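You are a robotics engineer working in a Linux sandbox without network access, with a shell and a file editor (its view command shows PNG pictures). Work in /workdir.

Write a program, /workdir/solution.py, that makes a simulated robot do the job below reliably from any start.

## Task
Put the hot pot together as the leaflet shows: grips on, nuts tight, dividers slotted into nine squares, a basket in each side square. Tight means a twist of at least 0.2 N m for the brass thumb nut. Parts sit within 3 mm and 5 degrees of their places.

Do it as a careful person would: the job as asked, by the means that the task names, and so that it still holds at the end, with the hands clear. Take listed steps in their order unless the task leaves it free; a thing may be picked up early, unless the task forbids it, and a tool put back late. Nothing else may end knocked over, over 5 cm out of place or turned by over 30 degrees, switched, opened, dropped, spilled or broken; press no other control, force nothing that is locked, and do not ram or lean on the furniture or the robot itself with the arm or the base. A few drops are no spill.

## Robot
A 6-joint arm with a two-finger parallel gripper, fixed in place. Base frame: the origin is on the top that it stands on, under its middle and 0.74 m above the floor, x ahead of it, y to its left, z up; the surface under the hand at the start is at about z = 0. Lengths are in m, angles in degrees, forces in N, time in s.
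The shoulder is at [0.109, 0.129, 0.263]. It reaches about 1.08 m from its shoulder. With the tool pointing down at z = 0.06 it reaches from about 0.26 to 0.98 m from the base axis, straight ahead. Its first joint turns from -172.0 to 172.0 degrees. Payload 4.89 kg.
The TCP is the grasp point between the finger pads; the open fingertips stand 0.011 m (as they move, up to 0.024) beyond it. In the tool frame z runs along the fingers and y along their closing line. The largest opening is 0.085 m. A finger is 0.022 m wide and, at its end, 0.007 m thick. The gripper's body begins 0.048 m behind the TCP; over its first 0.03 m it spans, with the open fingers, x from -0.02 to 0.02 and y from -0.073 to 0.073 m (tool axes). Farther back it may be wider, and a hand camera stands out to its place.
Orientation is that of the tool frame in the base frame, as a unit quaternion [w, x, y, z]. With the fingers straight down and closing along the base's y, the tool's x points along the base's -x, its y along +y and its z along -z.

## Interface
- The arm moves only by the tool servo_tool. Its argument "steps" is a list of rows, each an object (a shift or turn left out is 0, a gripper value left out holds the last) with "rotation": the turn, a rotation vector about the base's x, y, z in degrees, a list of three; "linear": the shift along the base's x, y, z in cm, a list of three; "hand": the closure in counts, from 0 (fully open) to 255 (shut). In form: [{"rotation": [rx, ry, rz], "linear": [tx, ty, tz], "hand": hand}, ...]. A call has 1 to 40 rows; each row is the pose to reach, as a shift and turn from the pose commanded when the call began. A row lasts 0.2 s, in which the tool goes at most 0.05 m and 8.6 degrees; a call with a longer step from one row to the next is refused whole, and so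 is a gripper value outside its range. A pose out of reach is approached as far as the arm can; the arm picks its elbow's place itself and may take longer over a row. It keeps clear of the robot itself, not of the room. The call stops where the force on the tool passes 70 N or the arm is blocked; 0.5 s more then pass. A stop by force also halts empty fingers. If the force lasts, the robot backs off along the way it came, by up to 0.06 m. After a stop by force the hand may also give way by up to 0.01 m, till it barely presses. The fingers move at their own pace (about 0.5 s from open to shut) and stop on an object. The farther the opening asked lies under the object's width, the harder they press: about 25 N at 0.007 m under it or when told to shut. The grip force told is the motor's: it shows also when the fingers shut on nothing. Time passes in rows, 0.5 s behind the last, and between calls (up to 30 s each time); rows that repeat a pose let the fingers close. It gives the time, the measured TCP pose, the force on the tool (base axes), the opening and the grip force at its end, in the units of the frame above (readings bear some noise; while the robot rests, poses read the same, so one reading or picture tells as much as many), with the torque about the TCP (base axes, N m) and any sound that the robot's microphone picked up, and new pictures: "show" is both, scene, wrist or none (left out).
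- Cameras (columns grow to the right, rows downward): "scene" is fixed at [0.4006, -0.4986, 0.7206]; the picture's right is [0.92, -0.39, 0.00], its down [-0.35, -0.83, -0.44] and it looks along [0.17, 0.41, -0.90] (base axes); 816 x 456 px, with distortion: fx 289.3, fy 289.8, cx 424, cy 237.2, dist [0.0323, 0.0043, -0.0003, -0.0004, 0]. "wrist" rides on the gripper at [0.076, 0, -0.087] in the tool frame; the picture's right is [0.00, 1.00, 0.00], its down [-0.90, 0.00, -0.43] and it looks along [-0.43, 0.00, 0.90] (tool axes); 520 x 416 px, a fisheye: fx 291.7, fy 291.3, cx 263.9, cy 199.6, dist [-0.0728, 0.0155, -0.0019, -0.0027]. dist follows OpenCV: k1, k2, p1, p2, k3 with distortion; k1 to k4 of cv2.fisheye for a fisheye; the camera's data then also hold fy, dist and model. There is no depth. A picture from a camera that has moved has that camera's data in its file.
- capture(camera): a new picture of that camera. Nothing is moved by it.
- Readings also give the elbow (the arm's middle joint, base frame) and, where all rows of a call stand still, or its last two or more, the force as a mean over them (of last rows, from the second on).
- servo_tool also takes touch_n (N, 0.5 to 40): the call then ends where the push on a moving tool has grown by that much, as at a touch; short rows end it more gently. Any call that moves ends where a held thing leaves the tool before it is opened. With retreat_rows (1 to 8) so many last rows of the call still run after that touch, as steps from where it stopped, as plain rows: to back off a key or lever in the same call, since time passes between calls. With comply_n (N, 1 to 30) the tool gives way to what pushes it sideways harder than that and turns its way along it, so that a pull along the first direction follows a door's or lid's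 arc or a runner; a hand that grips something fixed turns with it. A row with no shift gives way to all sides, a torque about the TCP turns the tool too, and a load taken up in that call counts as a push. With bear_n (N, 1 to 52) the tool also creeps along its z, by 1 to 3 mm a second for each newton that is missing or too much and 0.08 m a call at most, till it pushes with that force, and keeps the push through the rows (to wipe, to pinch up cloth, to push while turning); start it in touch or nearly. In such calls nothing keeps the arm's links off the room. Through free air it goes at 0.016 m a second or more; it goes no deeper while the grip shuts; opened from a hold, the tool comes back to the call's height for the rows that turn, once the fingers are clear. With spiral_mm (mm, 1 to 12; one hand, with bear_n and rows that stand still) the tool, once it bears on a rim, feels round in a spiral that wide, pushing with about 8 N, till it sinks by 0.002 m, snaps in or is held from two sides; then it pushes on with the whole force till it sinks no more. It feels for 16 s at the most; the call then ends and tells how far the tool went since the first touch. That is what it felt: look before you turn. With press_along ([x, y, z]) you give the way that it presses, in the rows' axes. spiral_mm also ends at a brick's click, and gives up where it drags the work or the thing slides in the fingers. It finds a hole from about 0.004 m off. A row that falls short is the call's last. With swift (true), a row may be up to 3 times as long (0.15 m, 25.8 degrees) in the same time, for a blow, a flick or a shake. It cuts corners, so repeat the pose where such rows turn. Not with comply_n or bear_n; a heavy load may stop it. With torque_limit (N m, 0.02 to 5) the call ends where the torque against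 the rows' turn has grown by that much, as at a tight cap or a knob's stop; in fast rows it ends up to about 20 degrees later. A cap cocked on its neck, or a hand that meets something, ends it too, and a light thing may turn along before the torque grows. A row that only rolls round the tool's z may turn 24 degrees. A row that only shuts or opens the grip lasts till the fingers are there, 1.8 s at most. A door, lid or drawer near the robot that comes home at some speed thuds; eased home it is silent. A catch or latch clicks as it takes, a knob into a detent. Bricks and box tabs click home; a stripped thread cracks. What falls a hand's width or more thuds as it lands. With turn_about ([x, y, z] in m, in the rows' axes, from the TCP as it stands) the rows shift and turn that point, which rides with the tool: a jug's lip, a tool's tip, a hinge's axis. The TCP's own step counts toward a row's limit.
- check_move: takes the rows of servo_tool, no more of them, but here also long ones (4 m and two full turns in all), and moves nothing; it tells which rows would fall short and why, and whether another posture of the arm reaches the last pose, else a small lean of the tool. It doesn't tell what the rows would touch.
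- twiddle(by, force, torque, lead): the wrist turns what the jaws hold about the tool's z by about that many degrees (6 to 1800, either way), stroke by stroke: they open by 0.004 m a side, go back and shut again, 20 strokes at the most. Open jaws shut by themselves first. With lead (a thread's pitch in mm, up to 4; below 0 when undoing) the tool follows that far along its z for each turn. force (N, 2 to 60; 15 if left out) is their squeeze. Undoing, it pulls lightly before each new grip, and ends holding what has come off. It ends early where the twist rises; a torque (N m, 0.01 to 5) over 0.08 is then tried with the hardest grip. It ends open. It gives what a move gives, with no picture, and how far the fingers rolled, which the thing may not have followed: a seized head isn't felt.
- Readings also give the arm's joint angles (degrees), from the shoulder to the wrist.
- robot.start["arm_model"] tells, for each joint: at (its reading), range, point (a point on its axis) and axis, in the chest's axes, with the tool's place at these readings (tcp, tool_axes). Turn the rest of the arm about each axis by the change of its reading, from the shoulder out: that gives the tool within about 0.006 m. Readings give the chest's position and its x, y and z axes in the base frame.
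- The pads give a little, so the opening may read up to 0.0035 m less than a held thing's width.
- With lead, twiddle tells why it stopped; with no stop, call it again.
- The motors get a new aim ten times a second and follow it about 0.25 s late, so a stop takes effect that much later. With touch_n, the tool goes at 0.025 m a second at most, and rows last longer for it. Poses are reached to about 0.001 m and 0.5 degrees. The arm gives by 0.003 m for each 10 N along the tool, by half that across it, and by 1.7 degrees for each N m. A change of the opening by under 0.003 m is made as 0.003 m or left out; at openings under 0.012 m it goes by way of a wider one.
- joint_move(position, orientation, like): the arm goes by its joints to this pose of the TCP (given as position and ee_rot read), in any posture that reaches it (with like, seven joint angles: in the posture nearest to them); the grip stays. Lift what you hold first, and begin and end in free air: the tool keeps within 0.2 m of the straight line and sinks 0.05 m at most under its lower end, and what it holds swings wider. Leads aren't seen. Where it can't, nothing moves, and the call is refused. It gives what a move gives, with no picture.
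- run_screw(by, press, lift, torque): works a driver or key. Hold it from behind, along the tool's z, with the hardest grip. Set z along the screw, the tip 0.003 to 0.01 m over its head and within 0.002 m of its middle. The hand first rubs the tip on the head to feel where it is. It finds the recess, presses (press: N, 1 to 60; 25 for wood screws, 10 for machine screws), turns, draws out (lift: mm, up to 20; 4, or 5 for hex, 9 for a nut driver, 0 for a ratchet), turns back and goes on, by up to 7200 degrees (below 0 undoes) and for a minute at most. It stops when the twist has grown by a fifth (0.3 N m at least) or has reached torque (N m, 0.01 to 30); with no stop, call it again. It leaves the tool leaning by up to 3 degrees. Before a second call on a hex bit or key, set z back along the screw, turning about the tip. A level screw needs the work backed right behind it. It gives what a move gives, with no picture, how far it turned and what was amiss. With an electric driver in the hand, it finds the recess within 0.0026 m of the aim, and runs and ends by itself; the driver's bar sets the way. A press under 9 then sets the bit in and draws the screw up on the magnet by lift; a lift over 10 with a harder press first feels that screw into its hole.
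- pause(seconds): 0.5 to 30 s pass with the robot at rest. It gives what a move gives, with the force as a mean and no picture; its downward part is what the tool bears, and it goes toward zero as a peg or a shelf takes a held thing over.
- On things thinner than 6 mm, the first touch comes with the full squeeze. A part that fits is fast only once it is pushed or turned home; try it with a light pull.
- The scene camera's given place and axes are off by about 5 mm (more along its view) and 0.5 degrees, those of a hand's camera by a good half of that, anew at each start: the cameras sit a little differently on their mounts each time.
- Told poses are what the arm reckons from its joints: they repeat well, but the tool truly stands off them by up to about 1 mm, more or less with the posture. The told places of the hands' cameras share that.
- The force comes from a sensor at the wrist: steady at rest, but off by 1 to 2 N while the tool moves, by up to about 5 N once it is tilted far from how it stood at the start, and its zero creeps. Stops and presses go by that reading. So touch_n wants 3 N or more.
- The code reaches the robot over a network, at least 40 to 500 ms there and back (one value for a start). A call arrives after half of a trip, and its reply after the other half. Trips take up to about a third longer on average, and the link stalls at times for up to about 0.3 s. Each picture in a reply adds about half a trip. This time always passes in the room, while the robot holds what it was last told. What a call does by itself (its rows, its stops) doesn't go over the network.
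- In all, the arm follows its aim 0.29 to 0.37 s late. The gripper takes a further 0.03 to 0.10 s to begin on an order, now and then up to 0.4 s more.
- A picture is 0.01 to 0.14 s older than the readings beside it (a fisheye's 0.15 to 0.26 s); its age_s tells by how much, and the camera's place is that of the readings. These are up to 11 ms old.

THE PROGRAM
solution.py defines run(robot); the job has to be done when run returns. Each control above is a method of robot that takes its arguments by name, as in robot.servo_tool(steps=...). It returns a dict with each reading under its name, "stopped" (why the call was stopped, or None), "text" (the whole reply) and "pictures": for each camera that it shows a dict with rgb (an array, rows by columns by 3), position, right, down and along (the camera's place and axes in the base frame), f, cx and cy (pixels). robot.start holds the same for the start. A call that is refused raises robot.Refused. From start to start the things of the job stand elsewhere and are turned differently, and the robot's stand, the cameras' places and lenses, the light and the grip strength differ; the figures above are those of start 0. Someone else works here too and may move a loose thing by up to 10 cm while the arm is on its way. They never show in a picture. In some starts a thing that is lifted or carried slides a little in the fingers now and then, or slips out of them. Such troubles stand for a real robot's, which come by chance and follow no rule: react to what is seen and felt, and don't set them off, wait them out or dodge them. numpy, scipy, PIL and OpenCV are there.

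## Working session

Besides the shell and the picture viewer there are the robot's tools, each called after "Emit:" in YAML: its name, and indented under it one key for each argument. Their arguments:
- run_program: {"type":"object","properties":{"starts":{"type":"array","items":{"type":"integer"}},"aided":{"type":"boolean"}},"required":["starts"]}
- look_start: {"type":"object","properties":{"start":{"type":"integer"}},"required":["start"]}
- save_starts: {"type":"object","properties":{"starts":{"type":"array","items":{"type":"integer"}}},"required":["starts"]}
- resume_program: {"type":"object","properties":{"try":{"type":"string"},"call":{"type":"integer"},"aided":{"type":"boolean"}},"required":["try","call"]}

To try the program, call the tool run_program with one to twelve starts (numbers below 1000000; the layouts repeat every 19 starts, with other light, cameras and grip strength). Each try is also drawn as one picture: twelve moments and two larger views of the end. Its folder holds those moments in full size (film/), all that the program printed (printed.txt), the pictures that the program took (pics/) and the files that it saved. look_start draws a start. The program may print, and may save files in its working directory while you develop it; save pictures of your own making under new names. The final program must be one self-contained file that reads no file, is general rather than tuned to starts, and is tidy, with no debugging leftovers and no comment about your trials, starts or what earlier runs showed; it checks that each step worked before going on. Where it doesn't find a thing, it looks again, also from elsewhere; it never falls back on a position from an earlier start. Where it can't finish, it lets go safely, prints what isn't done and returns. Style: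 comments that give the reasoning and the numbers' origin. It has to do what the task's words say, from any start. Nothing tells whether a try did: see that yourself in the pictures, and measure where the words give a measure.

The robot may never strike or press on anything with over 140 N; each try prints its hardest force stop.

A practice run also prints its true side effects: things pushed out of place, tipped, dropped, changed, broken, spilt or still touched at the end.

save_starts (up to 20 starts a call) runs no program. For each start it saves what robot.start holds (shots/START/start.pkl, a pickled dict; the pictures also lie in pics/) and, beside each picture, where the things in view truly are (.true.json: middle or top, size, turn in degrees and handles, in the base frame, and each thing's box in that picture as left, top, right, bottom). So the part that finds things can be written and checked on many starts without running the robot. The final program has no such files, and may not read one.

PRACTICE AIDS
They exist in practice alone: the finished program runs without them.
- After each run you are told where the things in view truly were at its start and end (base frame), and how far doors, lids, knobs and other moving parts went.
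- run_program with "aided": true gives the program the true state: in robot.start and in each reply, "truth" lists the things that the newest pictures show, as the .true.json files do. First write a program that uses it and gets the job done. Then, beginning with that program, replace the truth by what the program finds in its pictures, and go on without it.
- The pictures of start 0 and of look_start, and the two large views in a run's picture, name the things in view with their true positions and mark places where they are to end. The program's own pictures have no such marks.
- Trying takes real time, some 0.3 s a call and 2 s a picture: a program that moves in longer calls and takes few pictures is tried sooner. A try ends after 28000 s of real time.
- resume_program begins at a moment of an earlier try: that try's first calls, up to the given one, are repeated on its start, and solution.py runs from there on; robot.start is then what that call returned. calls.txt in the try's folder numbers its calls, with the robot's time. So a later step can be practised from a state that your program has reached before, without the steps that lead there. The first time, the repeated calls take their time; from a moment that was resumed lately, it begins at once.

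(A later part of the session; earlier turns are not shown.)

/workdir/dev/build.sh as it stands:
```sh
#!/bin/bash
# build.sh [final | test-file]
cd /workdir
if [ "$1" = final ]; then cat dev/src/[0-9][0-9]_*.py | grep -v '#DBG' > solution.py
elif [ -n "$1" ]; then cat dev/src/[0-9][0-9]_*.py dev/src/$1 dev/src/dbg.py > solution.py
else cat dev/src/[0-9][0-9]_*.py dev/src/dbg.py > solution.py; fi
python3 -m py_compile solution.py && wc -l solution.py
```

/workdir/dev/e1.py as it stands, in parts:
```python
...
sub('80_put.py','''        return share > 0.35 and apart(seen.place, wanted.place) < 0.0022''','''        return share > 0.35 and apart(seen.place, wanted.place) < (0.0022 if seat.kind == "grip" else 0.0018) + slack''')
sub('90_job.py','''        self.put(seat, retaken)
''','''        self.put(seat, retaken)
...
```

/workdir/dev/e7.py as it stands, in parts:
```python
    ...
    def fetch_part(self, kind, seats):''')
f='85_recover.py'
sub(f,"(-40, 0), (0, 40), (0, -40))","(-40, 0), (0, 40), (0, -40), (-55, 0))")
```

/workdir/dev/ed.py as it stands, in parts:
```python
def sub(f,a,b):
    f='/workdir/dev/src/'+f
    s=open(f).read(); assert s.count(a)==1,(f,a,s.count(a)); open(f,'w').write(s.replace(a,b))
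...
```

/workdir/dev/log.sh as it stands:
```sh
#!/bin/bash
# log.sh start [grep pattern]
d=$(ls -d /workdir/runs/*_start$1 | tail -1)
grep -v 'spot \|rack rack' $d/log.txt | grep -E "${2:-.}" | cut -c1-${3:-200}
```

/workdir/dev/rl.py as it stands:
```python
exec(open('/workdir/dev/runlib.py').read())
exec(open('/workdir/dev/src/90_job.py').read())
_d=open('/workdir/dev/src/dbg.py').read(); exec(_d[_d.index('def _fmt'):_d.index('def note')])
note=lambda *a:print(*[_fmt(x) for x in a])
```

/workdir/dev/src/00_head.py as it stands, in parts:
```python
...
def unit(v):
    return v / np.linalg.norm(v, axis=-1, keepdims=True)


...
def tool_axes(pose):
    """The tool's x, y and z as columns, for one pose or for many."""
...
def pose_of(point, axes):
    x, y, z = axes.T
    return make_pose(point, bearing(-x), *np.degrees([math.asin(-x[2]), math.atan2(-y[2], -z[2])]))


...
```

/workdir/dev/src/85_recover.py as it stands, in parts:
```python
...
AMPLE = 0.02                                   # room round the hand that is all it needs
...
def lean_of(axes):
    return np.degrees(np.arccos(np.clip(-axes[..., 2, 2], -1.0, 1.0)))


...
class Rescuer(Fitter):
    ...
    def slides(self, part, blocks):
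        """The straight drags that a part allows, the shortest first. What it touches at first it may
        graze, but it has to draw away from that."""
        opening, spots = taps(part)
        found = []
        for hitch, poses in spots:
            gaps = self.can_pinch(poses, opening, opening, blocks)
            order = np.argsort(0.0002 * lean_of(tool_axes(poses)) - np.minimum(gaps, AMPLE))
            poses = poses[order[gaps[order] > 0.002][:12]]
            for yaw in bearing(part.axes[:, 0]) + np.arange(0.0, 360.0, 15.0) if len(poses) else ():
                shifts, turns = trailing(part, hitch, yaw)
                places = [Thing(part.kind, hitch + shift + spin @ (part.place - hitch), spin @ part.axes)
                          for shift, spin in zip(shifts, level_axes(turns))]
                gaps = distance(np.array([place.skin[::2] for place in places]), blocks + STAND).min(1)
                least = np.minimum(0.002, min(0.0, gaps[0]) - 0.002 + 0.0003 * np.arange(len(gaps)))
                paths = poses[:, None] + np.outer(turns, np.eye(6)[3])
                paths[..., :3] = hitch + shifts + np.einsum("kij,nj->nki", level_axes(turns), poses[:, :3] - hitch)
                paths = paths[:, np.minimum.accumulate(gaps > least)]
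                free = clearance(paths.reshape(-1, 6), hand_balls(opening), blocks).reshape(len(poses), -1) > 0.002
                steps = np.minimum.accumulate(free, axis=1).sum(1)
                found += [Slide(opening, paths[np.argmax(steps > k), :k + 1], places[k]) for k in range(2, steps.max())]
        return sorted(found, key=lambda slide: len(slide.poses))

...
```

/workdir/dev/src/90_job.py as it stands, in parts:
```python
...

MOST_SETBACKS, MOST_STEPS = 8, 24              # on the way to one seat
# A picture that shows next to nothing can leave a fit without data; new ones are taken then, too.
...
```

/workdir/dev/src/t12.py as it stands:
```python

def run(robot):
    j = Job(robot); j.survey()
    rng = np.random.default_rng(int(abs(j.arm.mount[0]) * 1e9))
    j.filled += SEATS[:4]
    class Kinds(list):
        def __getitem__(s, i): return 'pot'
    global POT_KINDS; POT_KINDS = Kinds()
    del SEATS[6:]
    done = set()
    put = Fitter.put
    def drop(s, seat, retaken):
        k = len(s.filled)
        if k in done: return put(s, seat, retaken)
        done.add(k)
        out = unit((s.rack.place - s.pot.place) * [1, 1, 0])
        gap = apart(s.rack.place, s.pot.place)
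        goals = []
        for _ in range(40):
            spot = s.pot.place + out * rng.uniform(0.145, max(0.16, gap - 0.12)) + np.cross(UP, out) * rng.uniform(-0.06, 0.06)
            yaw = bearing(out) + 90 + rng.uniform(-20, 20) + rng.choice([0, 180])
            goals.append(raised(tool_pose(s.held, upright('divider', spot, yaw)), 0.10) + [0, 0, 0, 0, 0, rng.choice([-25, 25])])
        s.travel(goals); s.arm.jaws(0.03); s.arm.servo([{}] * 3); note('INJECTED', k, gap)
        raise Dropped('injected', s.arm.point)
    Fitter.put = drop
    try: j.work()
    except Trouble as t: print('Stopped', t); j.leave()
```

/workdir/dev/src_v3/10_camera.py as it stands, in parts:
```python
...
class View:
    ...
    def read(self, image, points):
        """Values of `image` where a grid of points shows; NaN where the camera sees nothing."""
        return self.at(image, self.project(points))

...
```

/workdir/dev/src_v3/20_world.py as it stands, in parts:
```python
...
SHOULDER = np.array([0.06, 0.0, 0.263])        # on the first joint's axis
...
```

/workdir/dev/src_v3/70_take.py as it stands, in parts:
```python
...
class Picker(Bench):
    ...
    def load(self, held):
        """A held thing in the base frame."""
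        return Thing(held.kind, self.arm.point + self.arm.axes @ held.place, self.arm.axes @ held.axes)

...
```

```bash
cd /workdir/dev; for s in 15 17 3 6; do echo "--- $s"; ./log.sh $s 'INJECT|TROUBLE|located|dragged|stage|limit|pinch|shut 0.058|anew' 170; done
```

```text
--- 15
[44 103.2] TROUBLE it slipped out of the fingers 
[68 167.7] located divider[328.5,-62.6,10.2 yaw 1.69 tilt 0.3,2.4] 2.375
[91 221.6] INJECTED 4 0.3161
[91 221.6] TROUBLE injected 
[112 273.5] located divider[349.4,-245.3,1.9 yaw -44.91 tilt -0.1,-57.3] 90.08
[121 307.8] dragged [-200.      1.32    0.     30.55] to [ 0.1777 -0.3086  0.001 ] -134.8 (0.3 3 9.5)
[122 308.4]   STOP servo_tool stopped in row 1: the force on the tool passed its limit at 96 N (the readings are from after the stop) (0.2347 -0.2531 0.0263) (0.8 -2.1 1.
[132 336.4] dragged [-200.      1.32    0.     30.55] to [ 0.1777 -0.3086  0.001 ] -134.8 (3.7 -0.3 9.4)
[150 384.0] located divider[118.8,-309.8,2.0 yaw 43.65 tilt -0.1,-57.3] 90.39
[150 384.0] stage 1 15 5
[161 416.4] pinch [  0.14  -0.33   0.02  59.12 -12.     0.  ] 0.058 [-10.79  29.    17.84]
[162 418.5] shut 0.058 0.0581 29.9 [  0.14  -0.33   0.02  58.64 -11.88   0.05] (0.8 -1.3 -0.4)
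[188 478.9] located divider[258.0,-460.5,72.1 yaw -248.23 tilt -0.0,57.3] 90.22
[188 478.9] stage 0 133 2
[197 504.4] pinch [  0.21  -0.53   0.08 -62.08  -7.41 -61.08] 0.002 [34.84  0.   79.19]
[216 542.6] anew -1.125 0.9484
[254 630.9] INJECTED 5 0.3161
[254 630.9] TROUBLE injected 
[276 687.3] located divider[326.1,-328.3,60.1 yaw -173.49 tilt -0.7,43.0] 48.58
[276 687.3] stage 0 451 6
[284 707.4] pinch [   0.37   -0.27    0.11 -172.74   -0.66  -33.57] 0.002 [-50.     0.    68.02]
[303 744.6] anew 0.125 0.9691
--- 17
[48 126.8] INJECTED 4 0.3206
[48 126.8] TROUBLE injected 
[69 186.3] located divider[343.8,-281.7,1.5 yaw -30.24 tilt -0.1,-56.0] 78.03
[79 225.9] dragged [-126.54  -34.23    0.     22.94] to [ 0.2427 -0.2596  0.0076] -7.635 (2.2 0.3 5.2)
[96 272.2] located divider[237.4,-287.8,1.5 yaw -28.17 tilt 0.1,-57.3] 89.64
[106 310.6] dragged [-92.22 -62.02   0.    16.5 ] to [ 0.1524 -0.3099  0.001 ] 5.854 (2.1 1.5 10.1)
[122 351.4] located divider[164.6,-343.1,1.9 yaw -228.30 tilt -0.2,57.3] 89.85
[122 351.4] stage 1 6 2
[133 386.1] pinch [  0.15  -0.31   0.02   6.25 -12.     0.  ] 0.058 [-10.79 -29.    17.84]
[134 388.5] shut 0.058 0.058 20.9 [  0.15  -0.31   0.02   6.22 -11.96   0.04] (0.6 0.6 -0.7)
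[159 453.4] located divider[231.5,-469.5,71.7 yaw -220.48 tilt -0.1,57.3] 90.12
[159 453.4] stage 0 159 1
[167 477.2] pinch [  0.19  -0.56   0.08 -61.87  -7.49 -60.99] 0.002 [54.16  0.   84.36]
[187 523.5] anew -1.125 0.9487
[227 627.0] INJECTED 5 0.3201
[227 627.0] TROUBLE injected 
[250 693.7] located divider[312.3,-235.4,2.3 yaw -196.10 tilt -0.0,57.3] 90.6
[260 733.3] dragged [-153.96  -76.24    0.     21.22] to [ 0.1494 -0.3085  0.001 ] 2.615 (4.3 2.3 10.1)
[276 774.8] located divider[144.4,-274.8,2.2 yaw -205.17 tilt 0.2,57.3] 90.35
[276 774.8] stage 1 9 4
[287 809.1] pinch [  0.14  -0.3    0.02   3.16 -20.     0.  ] 0.058 [-10.66  29.    17.88]
[288 811.4] shut 0.058 0.058 19.9 [  0.14  -0.3    0.02   3.02 -19.94   0.05] (3.5 2.3 8.4)
[313 876.0] located divider[230.6,-468.6,71.7 yaw -183.64 tilt -0.1,57.3] 90.04
[313 876.0] stage 0 121 2
[322 903.7] pinch [  0.19  -0.56   0.08 -61.58  -7.54 -60.92] 0.002 [54.16  0.   84.36]
[327 919.8] TROUBLE it slipped out of the fingers 
[350 984.5] located divider[590.2,20.0,1.6 yaw 10.36 tilt 0.1,57.3] 90.04
[350 984.5] stage 1 24 6
[361 1018.8] pinch [   0.56    0.03    0.02 -100.15  -12.      0.  ] 0.058 [-10.79  29.    17.84]
[362 1021.2] shut 0.058 0.058 21 [   0.56    0.03    0.02 -100.1   -11.58   -0.12] (0.6 -0.6 -0.1)
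[387 1086.8] located divider[231.6,-470.1,71.8 yaw -211.02 tilt -0.1,57.3] 90.07
[387 1086.8] stage 0 124 1
[395 1110.7] pinch [  0.18  -0.54   0.08 117.99   7.48  60.93] 0.002 [-34.84   0.    79.19]
[416 1158.8] anew 0.625 0.9663
[429 1189.9] TROUBLE the divider does not go into its place 
[446 1224.7] anew 1.875 0.9187
--- 3
[48 108.2] INJECTED 4 0.2995
[48 108.2] TROUBLE injected 
[72 174.6] located divider[355.9,-324.0,2.1 yaw 2.12 tilt -0.2,-56.2] 78.65
[81 208.1] dragged [77.22 22.16  0.    9.28] to [ 0.4312 -0.2866  0.0078] 10.34 (-3.5 -1.7 9.3)
[97 245.4] located divider[435.3,-314.7,2.4 yaw -170.30 tilt -0.1,56.5] 80.62
[106 282.6] dragged [ -6.93 -18.95   0.    -5.91] to [ 0.4224 -0.2972  0.0071] -175.7 (1.4 3 10.4)
[122 319.8] located divider[430.3,-325.2,1.9 yaw -78.36 tilt 0.1,-57.3] 89.99
[122 319.8] stage 1 19 7
[129 340.3] pinch [  0.42  -0.3    0.02 186.83  12.     0.  ] 0.058 [10.79 29.   17.84]
[130 342.4] shut 0.058 0.0579 24.4 [   0.42   -0.3     0.02 -173.08   12.07    0.04] (-0.3 0.3 1.2)
[155 398.7] located divider[230.6,-507.2,72.4 yaw -93.75 tilt -0.1,-57.3] 90.52
[155 398.7] stage 0 160 2
[164 422.9] pinch [  0.18  -0.57   0.08 -65.01  -7.17 -61.33] 0.002 [34.84  0.   79.19]
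[183 458.9] anew 0.625 0.9264
[221 543.3] INJECTED 5 0.2998
[221 543.3] TROUBLE injected 
[243 597.4] located divider[389.3,-342.3,49.2 yaw -243.07 tilt -26.4,-50.9] 90.22
[243 597.4] stage 1 234 6
[251 621.1] pinch [   0.38   -0.32    0.06 -153.49   -2.56   -0.22] 0.058 [ 0.   29.   10.82]
[252 623.3] shut 0.058 0.0579 23.6 [   0.38   -0.32    0.06 -153.03   -3.     -0.25] (0.8 0.4 0.9)
[277 680.1] located divider[230.7,-505.4,71.9 yaw 84.83 tilt 0.1,57.3] 90.23
[277 680.1] stage 0 117 2
[286 704.4] pinch [  0.18  -0.57   0.08 -64.99  -7.31 -61.07] 0.002 [34.84  0.   79.19]
[289 712.8] TROUBLE the arm has no free way there 
[306 743.5] anew -0.375 0.9467
--- 6
[48 112.2] INJECTED 4 0.2984
[48 112.2] TROUBLE injected 
[69 163.6] located divider[354.7,-339.0,1.9 yaw -167.27 tilt -0.0,57.3] 90.14
[75 190.8] dragged [-109.99   -1.26    0.      9.34] to [ 0.2487 -0.382   0.001 ] 10 (3.1 -1.3 9.2)
[92 230.9] located divider[250.0,-354.8,1.9 yaw -68.42 tilt -0.1,57.3] 89.98
[101 259.6] dragged [-56.34  20.64   0.    -6.81] to [ 0.1992 -0.3674  0.001 ] 3.071 (1.7 0.8 7)
[117 295.6] located divider[200.1,-341.5,1.9 yaw -175.49 tilt -0.0,57.3] 90.36
[117 295.6] stage 1 10 4
[127 323.0] pinch [  0.21  -0.37   0.02 184.32 -20.     0.  ] 0.058 [-10.66 -29.    17.88]
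[128 325.1] shut 0.058 0.0581 17.7 [   0.21   -0.37    0.02 -176.06  -20.17    0.11] (1.5 0.4 1.9)
[131 333.3] TROUBLE it slipped out of the fingers 
[154 389.3] located divider[142.6,-361.3,2.1 yaw 15.13 tilt 0.1,-57.3] 90.32
[154 389.3] stage 1 8 4
[164 415.1] pinch [  0.14  -0.39   0.02   3.91 -12.     0.  ] 0.058 [-10.79  29.    17.84]
[165 417.4] shut 0.058 0.0581 17 [  0.14  -0.39   0.02   3.91 -11.83   0.06] (0.1 0 1)
[190 474.3] located divider[245.0,-553.9,71.9 yaw 34.35 tilt 0.1,57.3] 90.05
[190 474.3] stage 0 147 4
[194 490.0] pinch [  0.19  -0.62   0.08 115.05   7.32  60.87] 0.002 [-34.84   0.    79.19]
[215 532.0] anew -0.125 0.9661
[254 620.9] INJECTED 5 0.2991
[254 620.9] TROUBLE injected 
[276 678.4] located divider[376.1,-348.4,1.9 yaw -127.07 tilt -0.1,57.3] 90.1
[286 715.2] dragged [-117.41   24.8     0.     23.44] to [ 0.2744 -0.3824  0.001 ] 26.51 (2.5 -0.3 9)
[303 756.6] located divider[266.6,-355.1,2.0 yaw -219.96 tilt 0.2,-57.3] 89.9
[309 781.8] dragged [-105.53   37.75    0.    -24.49] to [ 0.1893 -0.3758  0.001 ] -179.2 (-0.5 1.8 13.1)
[325 818.6] located divider[196.5,-349.3,1.9 yaw -170.68 tilt -0.1,57.3] 90.36
[325 818.6] stage 1 10 4
[335 845.6] pinch [  0.21  -0.38   0.02 176.69 -20.     0.  ] 0.058 [-18.18 -29.    15.14]
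[336 847.7] shut 0.058 0.0581 16 [  0.21  -0.38   0.02 176.81 -19.71  -0.38] (1.2 -0.1 -0.3)
[339 855.7] TROUBLE it slipped out of the fingers 
[361 908.5] located divider[173.6,-351.4,2.1 yaw -166.02 tilt -0.1,57.3] 90.53
[361 908.5] stage 1 10 4
[371 934.5] pinch [  0.17  -0.38   0.02   3.67 -12.     0.  ] 0.058 [-10.79  29.    17.84]
[372 936.5] shut 0.058 0.0581 19.4 [  0.17  -0.38   0.02   3.46 -12.06  -0.02] (-0.4 0.5 1.5)
[374 942.8] TROUBLE it slipped out of the fingers 
[389 976.6] located divider[160.4,-351.4,1.8 yaw -166.83 tilt -0.0,57.3] 90.15
[389 976.6] stage 1 10 4
[399 1003.4] pinch [  0.17  -0.38   0.02 185.99 -12.     0.  ] 0.058 [-10.79 -29.    17.84]
[400 1005.7] shut 0.058 0.0581 17.2 [   0.17   -0.38    0.02 -173.87  -11.95   -0.18] (0.5 0 -0.9)
[424 1057.3] located divider[251.2,-571.0,72.0 yaw -267.66 tilt 0.0,-57.3] 89.95
[424 1057.3] stage 0 191 5
[432 1084.0] pinch [  0.19  -0.6    0.08 117.89   0.03  59.95] 0.002 [ 0.    0.   71.02]
[454 1131.0] anew 0.125 0.9388
```

```bash
cd /workdir/dev; grep -l "passed its limit" ../runs/06[0-8]_*/log.txt; cat > /tmp/a.py <<'EOF'
exec(open('rl.py').read())
import pickle
def P(r):
    w,x,y,z=r['ee_rot']; return pose_of(np.array(r['position']),Rotation.from_quat([x,y,z,w]).as_matrix())
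for run in sorted(glob.glob('/workdir/runs/06[5-8]_start*')):
    calls=pickle.load(open(run+'/calls.pkl','rb'))
    C={c[0]:c for c in calls}
    for n,name,kw,r in calls:
        if kw.get('bear_n') and 'spiral_mm' not in kw:
            r0=C[n-1][3]; p=P(r0); d=np.array(kw['steps'][-1]['linear']); ax=tool_axes(p)
            jj=[l for l in r['text'].split('\n') if 'joint angles' in l][0][14:]
            print(run[-11:],n,p[3:].round(0),'op',r['opening'],'dir',(unit(d+1e-9)@ax).round(2),'LIMIT' if r['stopped'] else '', 'NEXT' if C[n+1][3]['stopped'] else '', jj, r['ft_force'])
print([ (j['range']) for j in pickle.load(open(glob.glob('/workdir/shots/*/start.pkl')[0],'rb'))['arm_model']['joints']])
EOF
python3 /tmp/a.py; cat src/20_world.py
```

```text
../runs/060_start100/log.txt
../runs/068_start15/log.txt
../runs/068_start9/log.txt
066_start34 56 [-64.   0.   0.] op 0.03 dir [-0.96 -0.27  0.  ]   [3.1, 31.3, 0.0, 124.9, 156.2, 89.9, 37.6] [0.3, 1.2, 9.5]
066_start34 71 [-64.  -0.  -0.] op 0.0605 dir [ 0.39 -0.92 -0.  ]   [3.0, 32.1, 0.0, 125.1, 157.4, 89.8, 96.7] [0.6, 0.9, 10.4]
067_start12 57 [-64.   0.   0.] op 0.0304 dir [-0.73 -0.69  0.  ]   [2.8, 31.4, 0.0, 125.3, 157.2, 89.8, 37.1] [1.1, 1.3, 9.3]
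067_start12 72 [-64.   0.  -0.] op 0.0607 dir [-0.95 -0.32  0.  ]   [2.9, 32.1, 0.0, 125.1, 157.6, 90.0, 96.4] [0.2, -0.9, 10.1]
067_start12 87 [-64.  -0.   0.] op 0.0304 dir [ 0.08 -1.    0.  ]   [5.8, 36.4, 0.0, 113.5, 150.3, 89.9, 40.0] [-0.7, 1.3, 11.5]
067_start12 98 [-64.   0.   0.] op 0.0304 dir [-0.97 -0.26  0.  ]   [-2.3, 36.0, 0.0, 114.3, 150.4, 89.6, 91.9] [0.5, 5.2, 11.3]
067_start12 114 [92. -0. -0.] op 0.0304 dir [-0.97  0.26 -0.  ]   [3.9, 36.2, 0.0, 114.0, 150.4, 90.1, -118.1] [0.3, -0.6, 8.7]
067_start12 129 [107.   0.  -1.] op 0.0304 dir [-1.  0.  0.]   [8.6, 36.8, 0.0, 112.3, 148.8, 90.3, -98.2] [0.8, -3.1, 9.4]
067_start12 145 [-66.  -0.   0.] op 0.0304 dir [-0.32 -0.95  0.  ]   [1.8, 30.7, 0.0, 126.5, 157.3, 90.0, 92.4] [2.9, 1.9, 9.0]
067_start12 161 [93. -0. -0.] op 0.0304 dir [-0.37 -0.93 -0.  ]   [5.2, 37.2, 0.0, 111.3, 148.1, 90.4, -112.5] [-3.7, -2.4, 11.0]
067_start12 176 [105.   0.  -0.] op 0.0304 dir [0.01 1.   0.  ]   [-0.4, 25.6, 0.0, 140.9, 167.4, 89.9, -80.4] [3.4, 1.1, 9.5]
067_start12 191 [96.  0. -0.] op 0.0299 dir [-0. -1. -0.]   [0.7, 31.2, 0.0, 125.1, 156.1, 89.7, -119.9] [-3.6, 1.0, 9.1]
067_start12 206 [16. -0. -0.] op 0.0152 dir [ 0.21 -0.98 -0.  ]   [-4.8, 34.8, 0.0, 116.7, 151.6, 89.6, 4.2] [-1.4, 3.7, 9.2]
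067_start12 221 [87.  0. -0.] op 0.0299 dir [ 1.  0. -0.]   [-10.9, 29.0, 0.0, 130.8, 159.7, 89.7, -98.0] [0.7, 4.9, 10.5]
067_start34 53 [-64.  -0.   0.] op 0.0305 dir [ 0.81 -0.59  0.  ]   [3.1, 31.3, 0.0, 125.2, 156.6, 89.7, 37.2] [-2.1, 2.5, 9.7]
067_start34 68 [-63.   0.   0.] op 0.0608 dir [ 0.19  0.98 -0.  ]   [3.1, 32.0, 0.0, 125.2, 157.6, 89.8, 95.6] [0.8, 0.3, 9.2]
067_start34 83 [-64.  -0.  -0.] op 0.03 dir [ 0.71  0.71 -0.  ]   [6.1, 36.4, 0.0, 113.3, 149.8, 89.9, 40.3] [-0.4, -0.3, 8.3]
067_start34 98 [-63.   0.  -0.] op 0.0305 dir [-0.97 -0.26  0.  ]   [-2.0, 36.0, 0.0, 114.0, 150.0, 90.0, 90.9] [-2.0, 3.3, 11.7]
067_start34 113 [90. -0. -0.] op 0.03 dir [-0.97  0.26 -0.  ]   [3.6, 36.1, 0.0, 113.9, 150.1, 90.3, -116.2] [1.7, -3.1, 10.3]
067_start34 129 [-72.   0.   0.] op 0.0297 dir [ 1.  0. -0.]   [9.2, 36.7, 0.0, 113.3, 150.1, 90.2, 81.0] [-0.4, 2.5, -1.0]
068_start12 78 [-110.  -40.    0.] op 0.0147 dir [-0.55 -0.7  -0.45]   [-102.5, 28.1, 0.0, 130.4, 121.2, 105.6, -19.8] [5.7, 1.3, 9.5]
068_start12 104 [  8.   0. -20.] op 0.0136 dir [ 0.71 -0.66 -0.24]   [-102.6, 23.0, 0.0, 139.6, 144.7, 99.1, -116.9] [3.8, 3.1, 10.3]
068_start12 248 [-91.  -0.  20.] op 0.014 dir [ 0.   -0.94  0.34]   [-75.5, 22.5, 0.0, 151.4, 168.5, 108.8, 16.0] [3.3, 1.3, 9.5]
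068_start12 275 [ 60.   0. -20.] op 0.0136 dir [0.97 0.25 0.08]   [-95.2, 24.3, 0.0, 145.3, 160.7, 108.2, -153.6] [3.5, 3.3, 9.8]
068_start12 361 [-94. -40.   0.] op 0.0145 dir [-0. -1.  0.]   [-101.1, 44.9, 0.0, 93.7, 103.3, 110.2, -26.4] [4.4, -0.7, 8.7]
068_start12 428 [-107.    0.    0.] op 0.0147 dir [-0.71 -0.71  0.  ]   [-96.6, 38.4, 0.0, 108.4, 146.7, 89.8, -6.0] [3.3, 2.5, 8.9]
068_start12 565 [-20.   0.  -0.] op 0.0147 dir [ 0.26  0.97 -0.  ]   [-31.5, 30.2, 0.0, 127.6, 158.1, 90.3, -11.3] [-2.2, -3.1, 9.8]
068_start12 590 [-20.  -0.   0.] op 0.0145 dir [-0.49  0.87 -0.  ]   [-30.7, 31.0, 0.0, 125.4, 156.3, 90.3, -10.8] [-3.8, -2.9, 8.0]
068_start12 615 [-109.    0.    0.] op 0.0145 dir [ 0.5   0.87 -0.  ]   [-30.1, 32.1, 0.0, 122.9, 155.0, 90.2, 79.2] [-5.3, -1.0, 10.7]
068_start12 641 [71.  0.  0.] op 0.0145 dir [-1. -0.  0.]   [-28.7, 31.6, 0.0, 124.1, 155.7, 90.2, -99.2] [-2.4, -3.6, 9.6]
068_start15 121 [-105.   -0.    0.] op 0.0143 dir [-0.26 -0.97 -0.  ]  NEXT [-81.4, 21.1, 0.0, 155.4, 176.3, 89.6, -6.6] [0.3, 3.0, 9.5]
068_start15 132 [-105.   -0.    0.] op 0.0149 dir [-0.25 -0.97  0.  ]   [-81.4, 21.8, 0.0, 155.4, 177.1, 89.8, -6.7] [3.7, -0.3, 9.4]
068_start17 79 [-121.   -0.   20.] op 0.0172 dir [-0.72 -0.65  0.24]   [-79.6, 23.7, 0.0, 153.5, 170.7, 109.1, 19.4] [2.2, 0.3, 5.2]
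068_start17 106 [-11.   0. -20.] op 0.0168 dir [ 0.71 -0.66 -0.24]   [-100.8, 22.5, 0.0, 139.8, 142.7, 95.6, -105.5] [2.1, 1.5, 10.1]
068_start17 260 [ 11.   0. -20.] op 0.0172 dir [ 0.97 -0.24 -0.09]   [-101.9, 23.9, 0.0, 140.2, 148.9, 103.8, -132.3] [4.3, 2.3, 10.1]
/068_start3 81 [-89.  20.  -0.] op 0.0147 dir [ 0.24  0.97 -0.09]   [-41.3, 36.5, 0.0, 126.2, 178.6, 102.4, 36.9] [-3.5, -1.7, 9.3]
/068_start3 106 [-50.  20.  -0.] op 0.0144 dir [-0.47 -0.87  0.17]   [-46.6, 36.6, 0.0, 130.5, 186.8, 92.9, 8.8] [1.4, 3.0, 10.4]
/068_start6 75 [61.  0. -0.] op 0.0151 dir [0.49 0.87 0.  ]   [-70.8, 27.6, 0.0, 134.2, 162.6, 89.9, -140.9] [3.1, -1.3, 9.2]
/068_start6 101 [10. -0. -0.] op 0.0143 dir [0.86 0.5  0.  ]   [-95.3, 24.1, 0.0, 143.3, 167.4, 90.1, -98.6] [1.7, 0.8, 7.0]
/068_start6 286 [63.  0.  0.] op 0.0149 dir [ 0.26  0.97 -0.  ]   [-68.1, 27.1, 0.0, 135.0, 162.2, 89.7, -154.3] [2.5, -0.3, 9.0]
/068_start6 309 [-5.  0. 20.] op 0.0127 dir [ 0.97  0.24 -0.09]   [-98.5, 35.6, 0.0, 149.5, 204.0, 96.9, -70.5] [-0.5, 1.8, 13.1]
/068_start9 93 [-48.   0.  -0.] op 0.0145 dir [-0.5  -0.87  0.  ] LIMIT  [-36.5, 20.8, 0.0, 156.7, 177.4, 90.2, 7.9] [-0.3, 1.2, 0.1]
/068_start9 119 [ 13.   0. -19.] op 0.0135 dir [ 0.51 -0.81 -0.29]   [-62.3, 19.4, 0.0, 146.6, 146.0, 89.0, -88.2] [2.7, 5.4, 10.2]
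/068_start9 144 [-96. -20.  -0.] op 0.0147 dir [-0.91 -0.26 -0.33]   [-65.5, 17.3, 0.0, 150.4, 149.6, 80.2, 27.1] [1.3, 5.4, 10.9]
/068_start9 292 [-75.   0.  20.] op 0.0127 dir [-0.87 -0.45  0.17]   [-47.0, 28.8, 0.0, 157.2, 188.3, 110.0, -5.9] [1.5, 0.2, 4.8]
/068_start9 318 [15.  0. -0.] op 0.0145 dir [ 0.87 -0.5  -0.  ]   [-51.5, 21.1, 0.0, 155.9, 176.9, 89.7, -66.5] [1.8, 1.2, 5.6]
/068_start9 343 [45.  0.  0.] op 0.014 dir [ 0.86 -0.5   0.  ] LIMIT  [-51.1, 21.1, 0.0, 155.9, 177.3, 89.9, -95.6] [-0.3, -0.6, 0.7]
/068_start9 368 [44.  0. -0.] op 0.0145 dir [ 0.71 -0.71 -0.  ] LIMIT  [-52.4, 20.9, 0.0, 155.7, 176.4, 89.7, -96.6] [-1.1, 0.1, -0.6]
/068_start9 393 [-107.    0.   -0.] op 0.0145 dir [-0.87  0.5   0.  ] LIMIT  [-52.2, 20.9, 0.0, 157.1, 178.2, 90.0, 54.5] [0.6, -0.1, 1.2]
/068_start9 419 [43. -0.  0.] op 0.0147 dir [ 0.5  -0.87  0.  ] LIMIT  [-52.6, 20.9, 0.0, 157.1, 178.1, 90.1, -96.3] [0.2, -0.3, -0.4]
/068_start9 445 [73. 20. -0.] op 0.0147 dir [ 0.66  0.71 -0.24]   [-69.6, 16.5, 0.0, 154.7, 155.0, 78.0, -144.8] [4.0, 2.9, 11.2]
# ---------------------------------------------------------------------------------- the room

# The arm's lengths, from the joint places in robot.start["arm_model"].
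SHOULDER = np.array([0.06, 0.0, 0.263])        # on the first joint's axis
UPPER_ARM, FOREARM, WRIST_LINK, HAND_LENGTH = 0.425, 0.392, 0.100, 0.242
SIDE_OFFSET = 0.134                            # the hand stands this far left of the arm's plane
STRETCH = (0.160, 0.803)                       # shoulder to wrist, short of the elbow's limits
WRIST_TURN = 168.0                             # the last joint stops at 175


def finger_reach(opening):
    """How far the fingertips stand beyond the TCP: they swing on a 57 mm link, from 11 mm when
    open to 24 mm when shut."""
    return math.sqrt(0.05715 ** 2 - (opening / 2 - 0.0049) ** 2) - 0.033


def hand_balls(opening):
    """Balls (x, y, z, radius in the tool's axes) that cover the fingers, the body and the camera."""
    tip, half = finger_reach(opening) + 0.001, opening / 2
    finger = [(0.007, half + 0.0035, tip - 0.004, 0.0045), (-0.007, half + 0.0035, tip - 0.004, 0.0045),
              (0.0, half + 0.005, tip - 0.022, 0.012), (0.0, half + 0.015, tip - 0.048, 0.019),
              (0.0, half / 2 + 0.038, tip - 0.072, 0.020), (0.0, 0.053, -0.070, 0.022)]
    body = [(0.0, 0.0, -0.072, 0.025), (0.0, 0.0, -0.115, 0.045), (0.0, 0.0, -0.170, 0.045),
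            (0.082, 0.0, -0.090, 0.033), (0.055, 0.0, -0.115, 0.020), (-0.044, 0.0, -0.100, 0.036)]
    return np.array(finger + [(x, -y, z, r) for x, y, z, r in finger] + body)


def posture(poses):
    """For tool poses: how far each lies within reach (below 0: out of it), the first joint's
    angle, and balls that cover the arm's links with the elbow up."""
    axes = tool_axes(poses)
    hand, ahead = axes[..., 2], -axes[..., 0]
    wrist = poses[:, :3] - HAND_LENGTH * hand
    out = wrist - SHOULDER
    radius = np.maximum(np.hypot(out[:, 0], out[:, 1]), SIDE_OFFSET + 1e-6)
    swing = bearing(out) - np.degrees(np.arcsin(SIDE_OFFSET / radius))
    forward, left = heading(swing), heading(swing + 90.0)
    link = unit(np.cross(hand, left))
    knuckle = wrist - WRIST_LINK * link
    u, v = ((knuckle - SHOULDER) * forward).sum(1), knuckle[:, 2] - SHOULDER[2]
    stretch = np.hypot(u, v)
    roll = np.degrees(np.arctan2((np.cross(link, ahead) * hand).sum(1), (link * ahead).sum(1)))
    spare = np.min([stretch - STRETCH[0], STRETCH[1] - stretch, u - 0.03,
                    (WRIST_TURN - np.abs(roll)) * 0.002], axis=0)

    cosine = (UPPER_ARM ** 2 + stretch ** 2 - FOREARM ** 2) / (2 * UPPER_ARM * stretch)
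    rise = (np.arctan2(v, u) + np.arccos(np.clip(cosine, -1, 1)))[:, None]
    elbow = SHOULDER + UPPER_ARM * (np.cos(rise) * forward + np.sin(rise) * UP)
    forearm_end = knuckle - SIDE_OFFSET * left
    centres = [wrist, (wrist + knuckle) / 2, knuckle, (knuckle + forearm_end) / 2]
    centres += [elbow + t * (forearm_end - elbow) for t in np.linspace(0, 1, 7)]
    centres += [SHOULDER + t * (elbow - SHOULDER) + SIDE_OFFSET * left for t in np.linspace(0.2, 1, 5)]
    return spare, swing, np.stack(centres, 1)


# The radii of those balls: joint housings, and the thinner tubes between them. The things on the
# table are kept farther from the two long links, as far as the corners of their housings stand out.
LINK_RADII = np.array([0.055, 0.055, 0.062, 0.06, 0.062, *[0.048] * 5, *[0.062] * 6])
LINK_CORNERS = np.array([*[0.0] * 4, *[0.015] * 6, 0.0, *[0.033] * 5])


def block(centre, yaw, half_x, half_y, top, rounding=0.0, bottom=-1.0):
    """An upright obstacle: a rectangle grown by `rounding`, from `bottom` up to `top`."""
    return [centre[0], centre[1], yaw, half_x, half_y, top, rounding, bottom]


STAND = [block((0.02, -0.04), 0.0, 0.135, 0.17, 0.12),     # the plate that the robot stands on
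         block((-0.08, -0.165), 0.0, 0.0, 0.0, 1.2, 0.035)]    # and the pole on its corner
COLUMN = [block(SHOULDER, 0.0, 0.0, 0.0, 0.34, 0.085)]     # the robot's own foot


def blocks_of(thing):
    place, yaw = thing.place, thing.yaw
    if thing.kind == "leaflet":
        steps = [(0.165 * k / 10, LEAFLET_TOP * (k + 1) / 10) for k in range(10)]      # a tent, as a stair
        return [block(thing.point([(front + LEAFLET_DEPTH) / 2, 0, 0]), yaw, (LEAFLET_DEPTH - front) / 2,
                      LEAFLET_HALF + 0.01, top) for front, top in steps]
    if thing.kind == "wall":
        return [block(thing.point([1.0, 0, 0]), yaw, 1.01, 3.0, 3.0)]                  # with 1 cm to spare
    if thing.kind.startswith("pot"):
        return [block(place, yaw, 0.0, 0.0, RIM_TOP, RIM_RADIUS)] + [
            block(thing.point([x, 0, 0]), yaw, *GRIP_HALF[::-1], NUT_TOP) for x in (STUD_X, -STUD_X)]
    foot = place[2]
    shapes = {"rack": [(0.0, 0.0, RACK_TOP, 0.125)],
              "divider": [(DIVIDER_HALF, 0.001, foot + DIVIDER_HEIGHT, 0.0)],
              "grip": [(*GRIP_HALF, foot + GRIP_HEIGHT, 0.0, foot)],
              "nut": [(0.0, 0.0, foot + NUT_HEIGHT, NUT_RADIUS, foot)],
              "basket": [(0.0, 0.0, foot + BASKET_RIM, BASKET_RADIUS), (0.0, 0.0, foot + KNOB_TOP, KNOB_RADIUS)]}
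    return [block(place, yaw, *shape) for shape in shapes[thing.kind]]


def details_of(thing):
    """The bare pot and the bare rack piece by piece, for reaching into them."""
    def both(x, y, *shape):
        return [block(thing.point([side * x, y, 0.0]), thing.yaw, *shape) for side in (1, -1)]

    if thing.kind == "rack":
        posts = [b for y in RACK_SLOTS for b in both(0.06, y, 0.008, 0.009, RACK_POSTS)]
        return [block(thing.place, thing.yaw, 0.07, 0.08, RACK_TOP - DIVIDER_HEIGHT), *posts]
    wall = [block(thing.point((RIM_RADIUS - 0.0035) * heading(turn)), thing.yaw + turn, 0.0033, 0.01, RIM_TOP)
            for turn in np.arange(0.0, 360.0, 10.0)]
    guides = [b for y in (SLOT_X, -SLOT_X) for b in both(0.098, y, 0.007, 0.004, 0.06)]
    lugs = both(LUG_END - 0.023, 0.0, 0.023, LUG_HALF_WIDTH, LUG_TOP, 0.0, LUG_TOP - 0.004)
    studs = both(STUD_X, 0.0, 0.0, 0.0, STUD_TOP, 0.003, LUG_TOP)
    return [block(thing.place, 0.0, 0.0, 0.0, POT_FLOOR, 0.11), *wall, *guides, *lugs, *studs]


def block_round(part):
    """One obstacle round a part that lies any way up."""
    axis = part.axes[:, 2 if part.kind == "basket" else 0]
    axes = level_axes(bearing(axis))
    low, high = (part.skin @ axes).min(0), (part.skin @ axes).max(0)
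    return block(axes @ (low + high) / 2, bearing(axis), *(high - low)[:2] / 2, high[2])


def load_balls(held):
    """Balls that cover a held thing, whose place and axes are given in the tool's."""
    local = {"grip": [(x, 0.0, 0.014, 0.015) for x in (-0.028, 0.0, 0.028)],
             "nut": [(0.0, 0.0, 0.013, 0.014)],
             "basket": [(0.0, 0.0, 0.026, 0.032)],
             "divider": [(x, 0.0, z, 0.016) for x in np.linspace(-0.09, 0.09, 7) for z in (0.015, 0.043)]}[held.kind]
    return np.array([[*held.point(ball[:3]), ball[3]] for ball in local])


def distance(points, blocks):
    """From each point to the nearest block; below 0 inside one."""
    x, y, yaw, half_x, half_y, top, rounding, bottom = np.array(blocks).T
    dx, dy = points[..., :1] - x, points[..., 1:2] - y
    c, s = np.cos(np.radians(yaw)), np.sin(np.radians(yaw))
    u, v = np.abs(dx * c + dy * s) - half_x, np.abs(dy * c - dx * s) - half_y
    flat = np.hypot(np.maximum(u, 0), np.maximum(v, 0)) + np.minimum(np.maximum(u, v), 0) - rounding
    over = np.maximum(points[..., 2:] - top, bottom - points[..., 2:])
    return (np.hypot(np.maximum(flat, 0), np.maximum(over, 0))
            + np.minimum(np.maximum(flat, over), 0)).min(-1)


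def clearance(poses, balls, blocks, overreach=0.0):
    """For each pose, the least gap from the hand (with its load) and the arm to the obstacles,
    the shoulder's own housing among them; a pose out of reach gets -1."""
    spare, swing, links = posture(poses)
    centres = poses[:, None, :3] + np.einsum("nij,mj->nmi", tool_axes(poses), balls[:, :3])
    housing = np.linalg.norm(centres - SHOULDER - SIDE_OFFSET * heading(swing + 90.0)[:, None], axis=-1) - 0.10
    hand = np.minimum(distance(centres, blocks + STAND + COLUMN), housing) - balls[:, 3]
    things = distance(links, blocks) - LINK_CORNERS if blocks else np.inf
    arm = np.minimum(np.minimum(distance(links, STAND), links[..., 2]), things) - LINK_RADII
    # The fingertips are meant to come down to the table, the rest of the hand is not.
    table = np.where(balls[:, 2] < -0.015, centres[..., 2] - balls[:, 3], np.inf)
    return np.where(spare < -overreach, -1.0, np.min([hand.min(1), arm.min(1), table.min(1)], axis=0))

Traceback (most recent call last):
  File "/tmp/a.py", line 13, in <module>
    print([ (j['range']) for j in pickle.load(open(glob.glob('/workdir/shots/*/start.pkl')[0],'rb'))['arm_model']['joints']])
                                  ~~~~~~~~~~~~~~~~~~~~~~~~~~~~~~~~~~~~~~~~~~~~~~~~~~~~~~~~~~~~~~~~~~~~~~~~~~~~~~~^^^^^^^^^^
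KeyError: 'joints'
```

```bash
cd /workdir/dev; cat > /tmp/e.py <<'EOF'
from ed import sub
f='85_recover.py'
sub(f,"""    just over it, the most upright first.\"\"\"""","""    just over it.\"\"\"""")
sub(f,"""        graze, but it has to draw away from that.\"\"\"""","""        graze, but it has to draw away from that. Fingers that lean by 20 degrees hold it best; upright
        ones slip by up to 1 cm, and with the arm folded up they press in jolts.\"\"\"""")
sub(f,"""order = np.argsort(0.0002 * lean_of(tool_axes(poses)) - np.minimum(gaps, AMPLE))""","""order = np.argsort(0.0002 * np.abs(lean_of(tool_axes(poses)) - 22.0) - np.minimum(gaps, AMPLE))""")
sub(f,"""                steps = np.minimum.accumulate(free, axis=1).sum(1)""","""                free &= paths[..., 4:].any(-1) | (np.linalg.norm(paths[..., :2] - SHOULDER[:2], axis=-1) > 0.39)
                steps = np.minimum.accumulate(free, axis=1).sum(1)""")
sub('90_job.py',"MOST_SETBACKS, MOST_STEPS = 8, 24              #","MOST_SETBACKS, MOST_STEPS = 14, 50             #")
EOF
PYTHONPATH=. python3 /tmp/e.py; cat mc.py; echo ------; cat m2.py; echo -----; cat v2.py
```

```text
exec(open('/workdir/dev/rl.py').read())
_note=note; note=lambda *a:None
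def layout_job(start,stage):
    r=Run(str(start)); L=open(f'/workdir/runs/{r.run}/log.txt').read().split('\n')
    def things(l): return [upright(k.strip(),np.array([x,y,0],float)*1e-3,float(yaw)) for k,x,y,z,yaw in re.findall(r'([a-z ]+)\[([-\d.]+),([-\d.]+),([-\d.]+) yaw ([-\d.]+)',l)]
    c=next(l for l in L if ' calib ' in l); n=int(c.split()[0][1:]); T=things(c.split('calib')[1])
    class R: start=r.by[n][3]
    j=Job(R); j.arm.mount=r.mount; j.pot=T[0]; j.pot.kind=POT_KINDS[2]; j.room=T[1:]
    D=[l for l in L if '] divider divider[' in l]; D=[things(l.split('] divider ')[1])[0] for l in D if l.split()[0]==D[0].split()[0]]
    for d in D: d.place[2]=0.01
    j.rack=upright('rack',np.mean([d.place for d in D],0)*[1,1,0],D[0].yaw)
    j.overview=[r.view(k) for k in r.png if k<=n]
    j.parts=[upright('basket',[t[0],t[1],0],0) for t in truth(start).get('dipping basket',[])]
    j.filled=list(SEATS[:4+stage]); j.all=D
    return j
def landings(j,rng,count):
    out=[]
    while len(out)<count:
        stage=rng.integers(4); k=rng.permutation(len(j.all)); src=j.all[k[0]]
        j.filled=list(SEATS[:4+stage]); j.racked=[j.all[i] for i in k[1:4-stage]]
        seat=SEATS[4+stage].on(j.pot)[0]; t=rng.uniform(0,1)
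        a,b=to_polar(make_pose(src.place,0)),to_polar(make_pose(seat.place,0))
        p=from_polar((a+t*(b-a))[None])[0][:3]*[1,1,0]+np.r_[rng.normal(0,0.03,2),0.001]
        yaw=src.yaw+t*wrap(seat.yaw-src.yaw,180.0)+rng.normal(0,10)
        low=[b for b in j.details()+STAND if b[7]<0.002]+blocks_of(j.pot)[:1]
        def flat(p,yaw): x=heading(yaw); return centred('divider',p,np.column_stack([x,UP,np.cross(x,UP)]))
        tries=[(0,0,0)]+sorted([tuple(v) for v in rng.uniform(-1,1,(150,3))*[0.035,0.035,15]],key=lambda v:math.hypot(v[0],v[1],v[2]*0.0015))
        for dx,dy,dt in tries:
            d=flat(p+[dx,dy,0],yaw+dt)
            if distance(d.skin,low).min()>0: out.append((stage,list(j.racked),d)); break
    return out
STARTS=list(range(108,127))
def load_cases(): return sorted(sum((pickle.load(open(f'/workdir/dev/mc{k}.pkl','rb')) for k in (0,1)),[]),key=lambda c:c[0]%19)
def set_case(j,c):
    j.filled=list(SEATS[:4+c[1]]); j.racked=[Thing('divider',p,a) for p,a in c[2]]; j.stray=Thing('divider',c[3],c[4]); return j.stray
def draw_plan(j,things,label,centre=None,S=480,half=0.42):
    centre=(j.pot.place+j.rack.place)/2 if centre is None else centre
    g=np.linspace(-half,half,S); X,Y=np.meshgrid(g,-g); P=np.stack([X+centre[0],Y+centre[1],0*X+0.001],-1)
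    im=np.full((S,S,3),255,np.uint8)
    plan,table=j.table_round(centre,half,0.06)
    px=lambda p:tuple(np.round([(p[0]-centre[0]+half)/2/half*S,(half-p[1]+centre[1])/2/half*S]).astype(int))
    for p in plan.points[table>0.4]: cv2.circle(im,px(p),7,(215,240,215),-1)
    for b in j.details()+STAND:
        if b[3]>0.9: b=list(b)
        sub=P[::2,::2].copy(); sub[...,2]=max(b[7],0)+0.001
        m=cv2.resize((distance(sub,[b])<0.001).astype(np.uint8),(S,S),interpolation=0)>0
        im[m]=np.minimum(im[m],max(40,220-int(b[5]*1500)))
    for t,col in things:
        cv2.polylines(im,[np.array([px(p) for p in t.point([[-.103,0,0],[.103,0,0],[.103,0,.058],[-.103,0,.058]])],np.int32)],True,col,1,cv2.LINE_AA)
    cv2.circle(im,px(SHOULDER),4,(255,0,0),-1); cv2.putText(im,label,(5,20),0,0.7,(0,0,200),2); return im
------
exec(open('/workdir/dev/mc.py').read())
k=int(sys.argv[1]); lays=[int(x) for x in sys.argv[2].split(',')] if len(sys.argv)>2 else range(19)
C=load_cases(); res=[]
for lay in list(lays)[k::2]:
    cs=[c for c in C if c[0]%19==lay]; j=layout_job(cs[0][0],0); line=''; ts=[]
    for c in cs:
        d=set_case(j,c); n=0; path=[d]
        while j.room_round(d,j.details())<0.012 and n<6:
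            t=time.time(); s=next(iter(j.drags(d)),None); ts.append(time.time()-t)
            if not s: n=-1 if j.room_round(d,j.details())<0.006 else n; break
            d=j.stray=s[2]; n+=1; path.append(d)
        line+='X' if n<0 else str(n); res.append((c,n,[(p.place,p.axes) for p in path]))
    print(lay,''.join(c[6] for c in cs),line,'time mean %.1f max %.1f'%(np.mean(ts),max(ts)),flush=True)
    pickle.dump(res,open(f'/workdir/dev/m2_{k}.pkl','wb'))
-----
exec(open('/workdir/dev/mc.py').read())
R=sum((pickle.load(open(f'/workdir/dev/m2_{k}.pkl','rb')) for k in (0,1)),[])
bad=[r for r in R if r[1]<0 or r[1]>=5]; print(len(bad),'of',len(R))
ims=[]; off=int(sys.argv[1]) if len(sys.argv)>1 else 0; st=max(1,len(bad)//12) if len(sys.argv)<3 else 1
for c,n,path in bad[off::st][:12]:
    j=layout_job(c[0],0); set_case(j,c); d=j.stray=Thing('divider',*path[-1]); reached=[]
    old=j.room_round
    def spy(p,b): reached.append(p); return old(p,b)
    j.room_round=spy; next(iter(j.drags(d)),None)
    best=max([old(p,j.details()) for p in reached[::3]],default=-1)
    ims.append(draw_plan(j,[(p,(255,180,100)) for p in reached[::max(1,len(reached)//40)]]+[(Thing('divider',*p),(0,160,0)) for p in path[:-1]]+[(d,(0,0,255))],f'{c[0]%19} n{n} r{len(reached)} {best*1e3:.0f}',S=380,half=0.36))
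tile(ims,4)
```

```bash
cd /workdir/dev; ./build.sh t12.py; export OMP_NUM_THREADS=1 OPENBLAS_NUM_THREADS=1; (python3 m2.py 0 > /tmp/m0.txt 2>&1 &) ; timeout 570 python3 m2.py 1 > /tmp/m1.txt 2>&1; cat /tmp/m0.txt /tmp/m1.txt
```

```text
2806 solution.py
0 Xdddddddd.dd 111111111011 time mean 1.7 max 3.3
2 ddddddd.ddd. 111111101110 time mean 1.8 max 2.6
4 .XXdXddddXXd 021111111221 time mean 2.3 max 3.6
6 dXXdXXXdmXXX 122112111121 time mean 2.1 max 3.2
8 dddd.dddXddd 111101111111 time mean 1.6 max 2.1
10 dd.ddddd.ddd 110111110111 time mean 1.7 max 2.1
12 XXXXXXXXXXXX 325223332223 time mean 2.7 max 5.7
14 XdXdddddXddd 111111111111 time mean 1.9 max 2.5
16 dd.dddd.dd.d 110111101101 time mean 2.2 max 3.0
18 dXXXXXdddXdX 121112111211 time mean 1.5 max 2.3
1 XddXddXdddXd 111121111111 time mean 2.0 max 4.1
3 dXXXmddXXddX 111111111112 time mean 1.8 max 3.0
5 dddddddddddd 211111111111 time mean 2.1 max 3.7
7 ddddddXddddd 111111111111 time mean 2.2 max 2.5
9 XXXXXXXXXXXX 221221221122 time mean 2.1 max 3.1
11 dddddddddddX 122221121223 time mean 1.7 max 3.8
13 ddd.dddddddd 111011111111 time mean 2.1 max 2.6
15 XXXXXXXdXXXX 122121212212 time mean 2.5 max 4.0
17 mX.XX.XXmXXX 110210212224 time mean 3.6 max 6.8
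```

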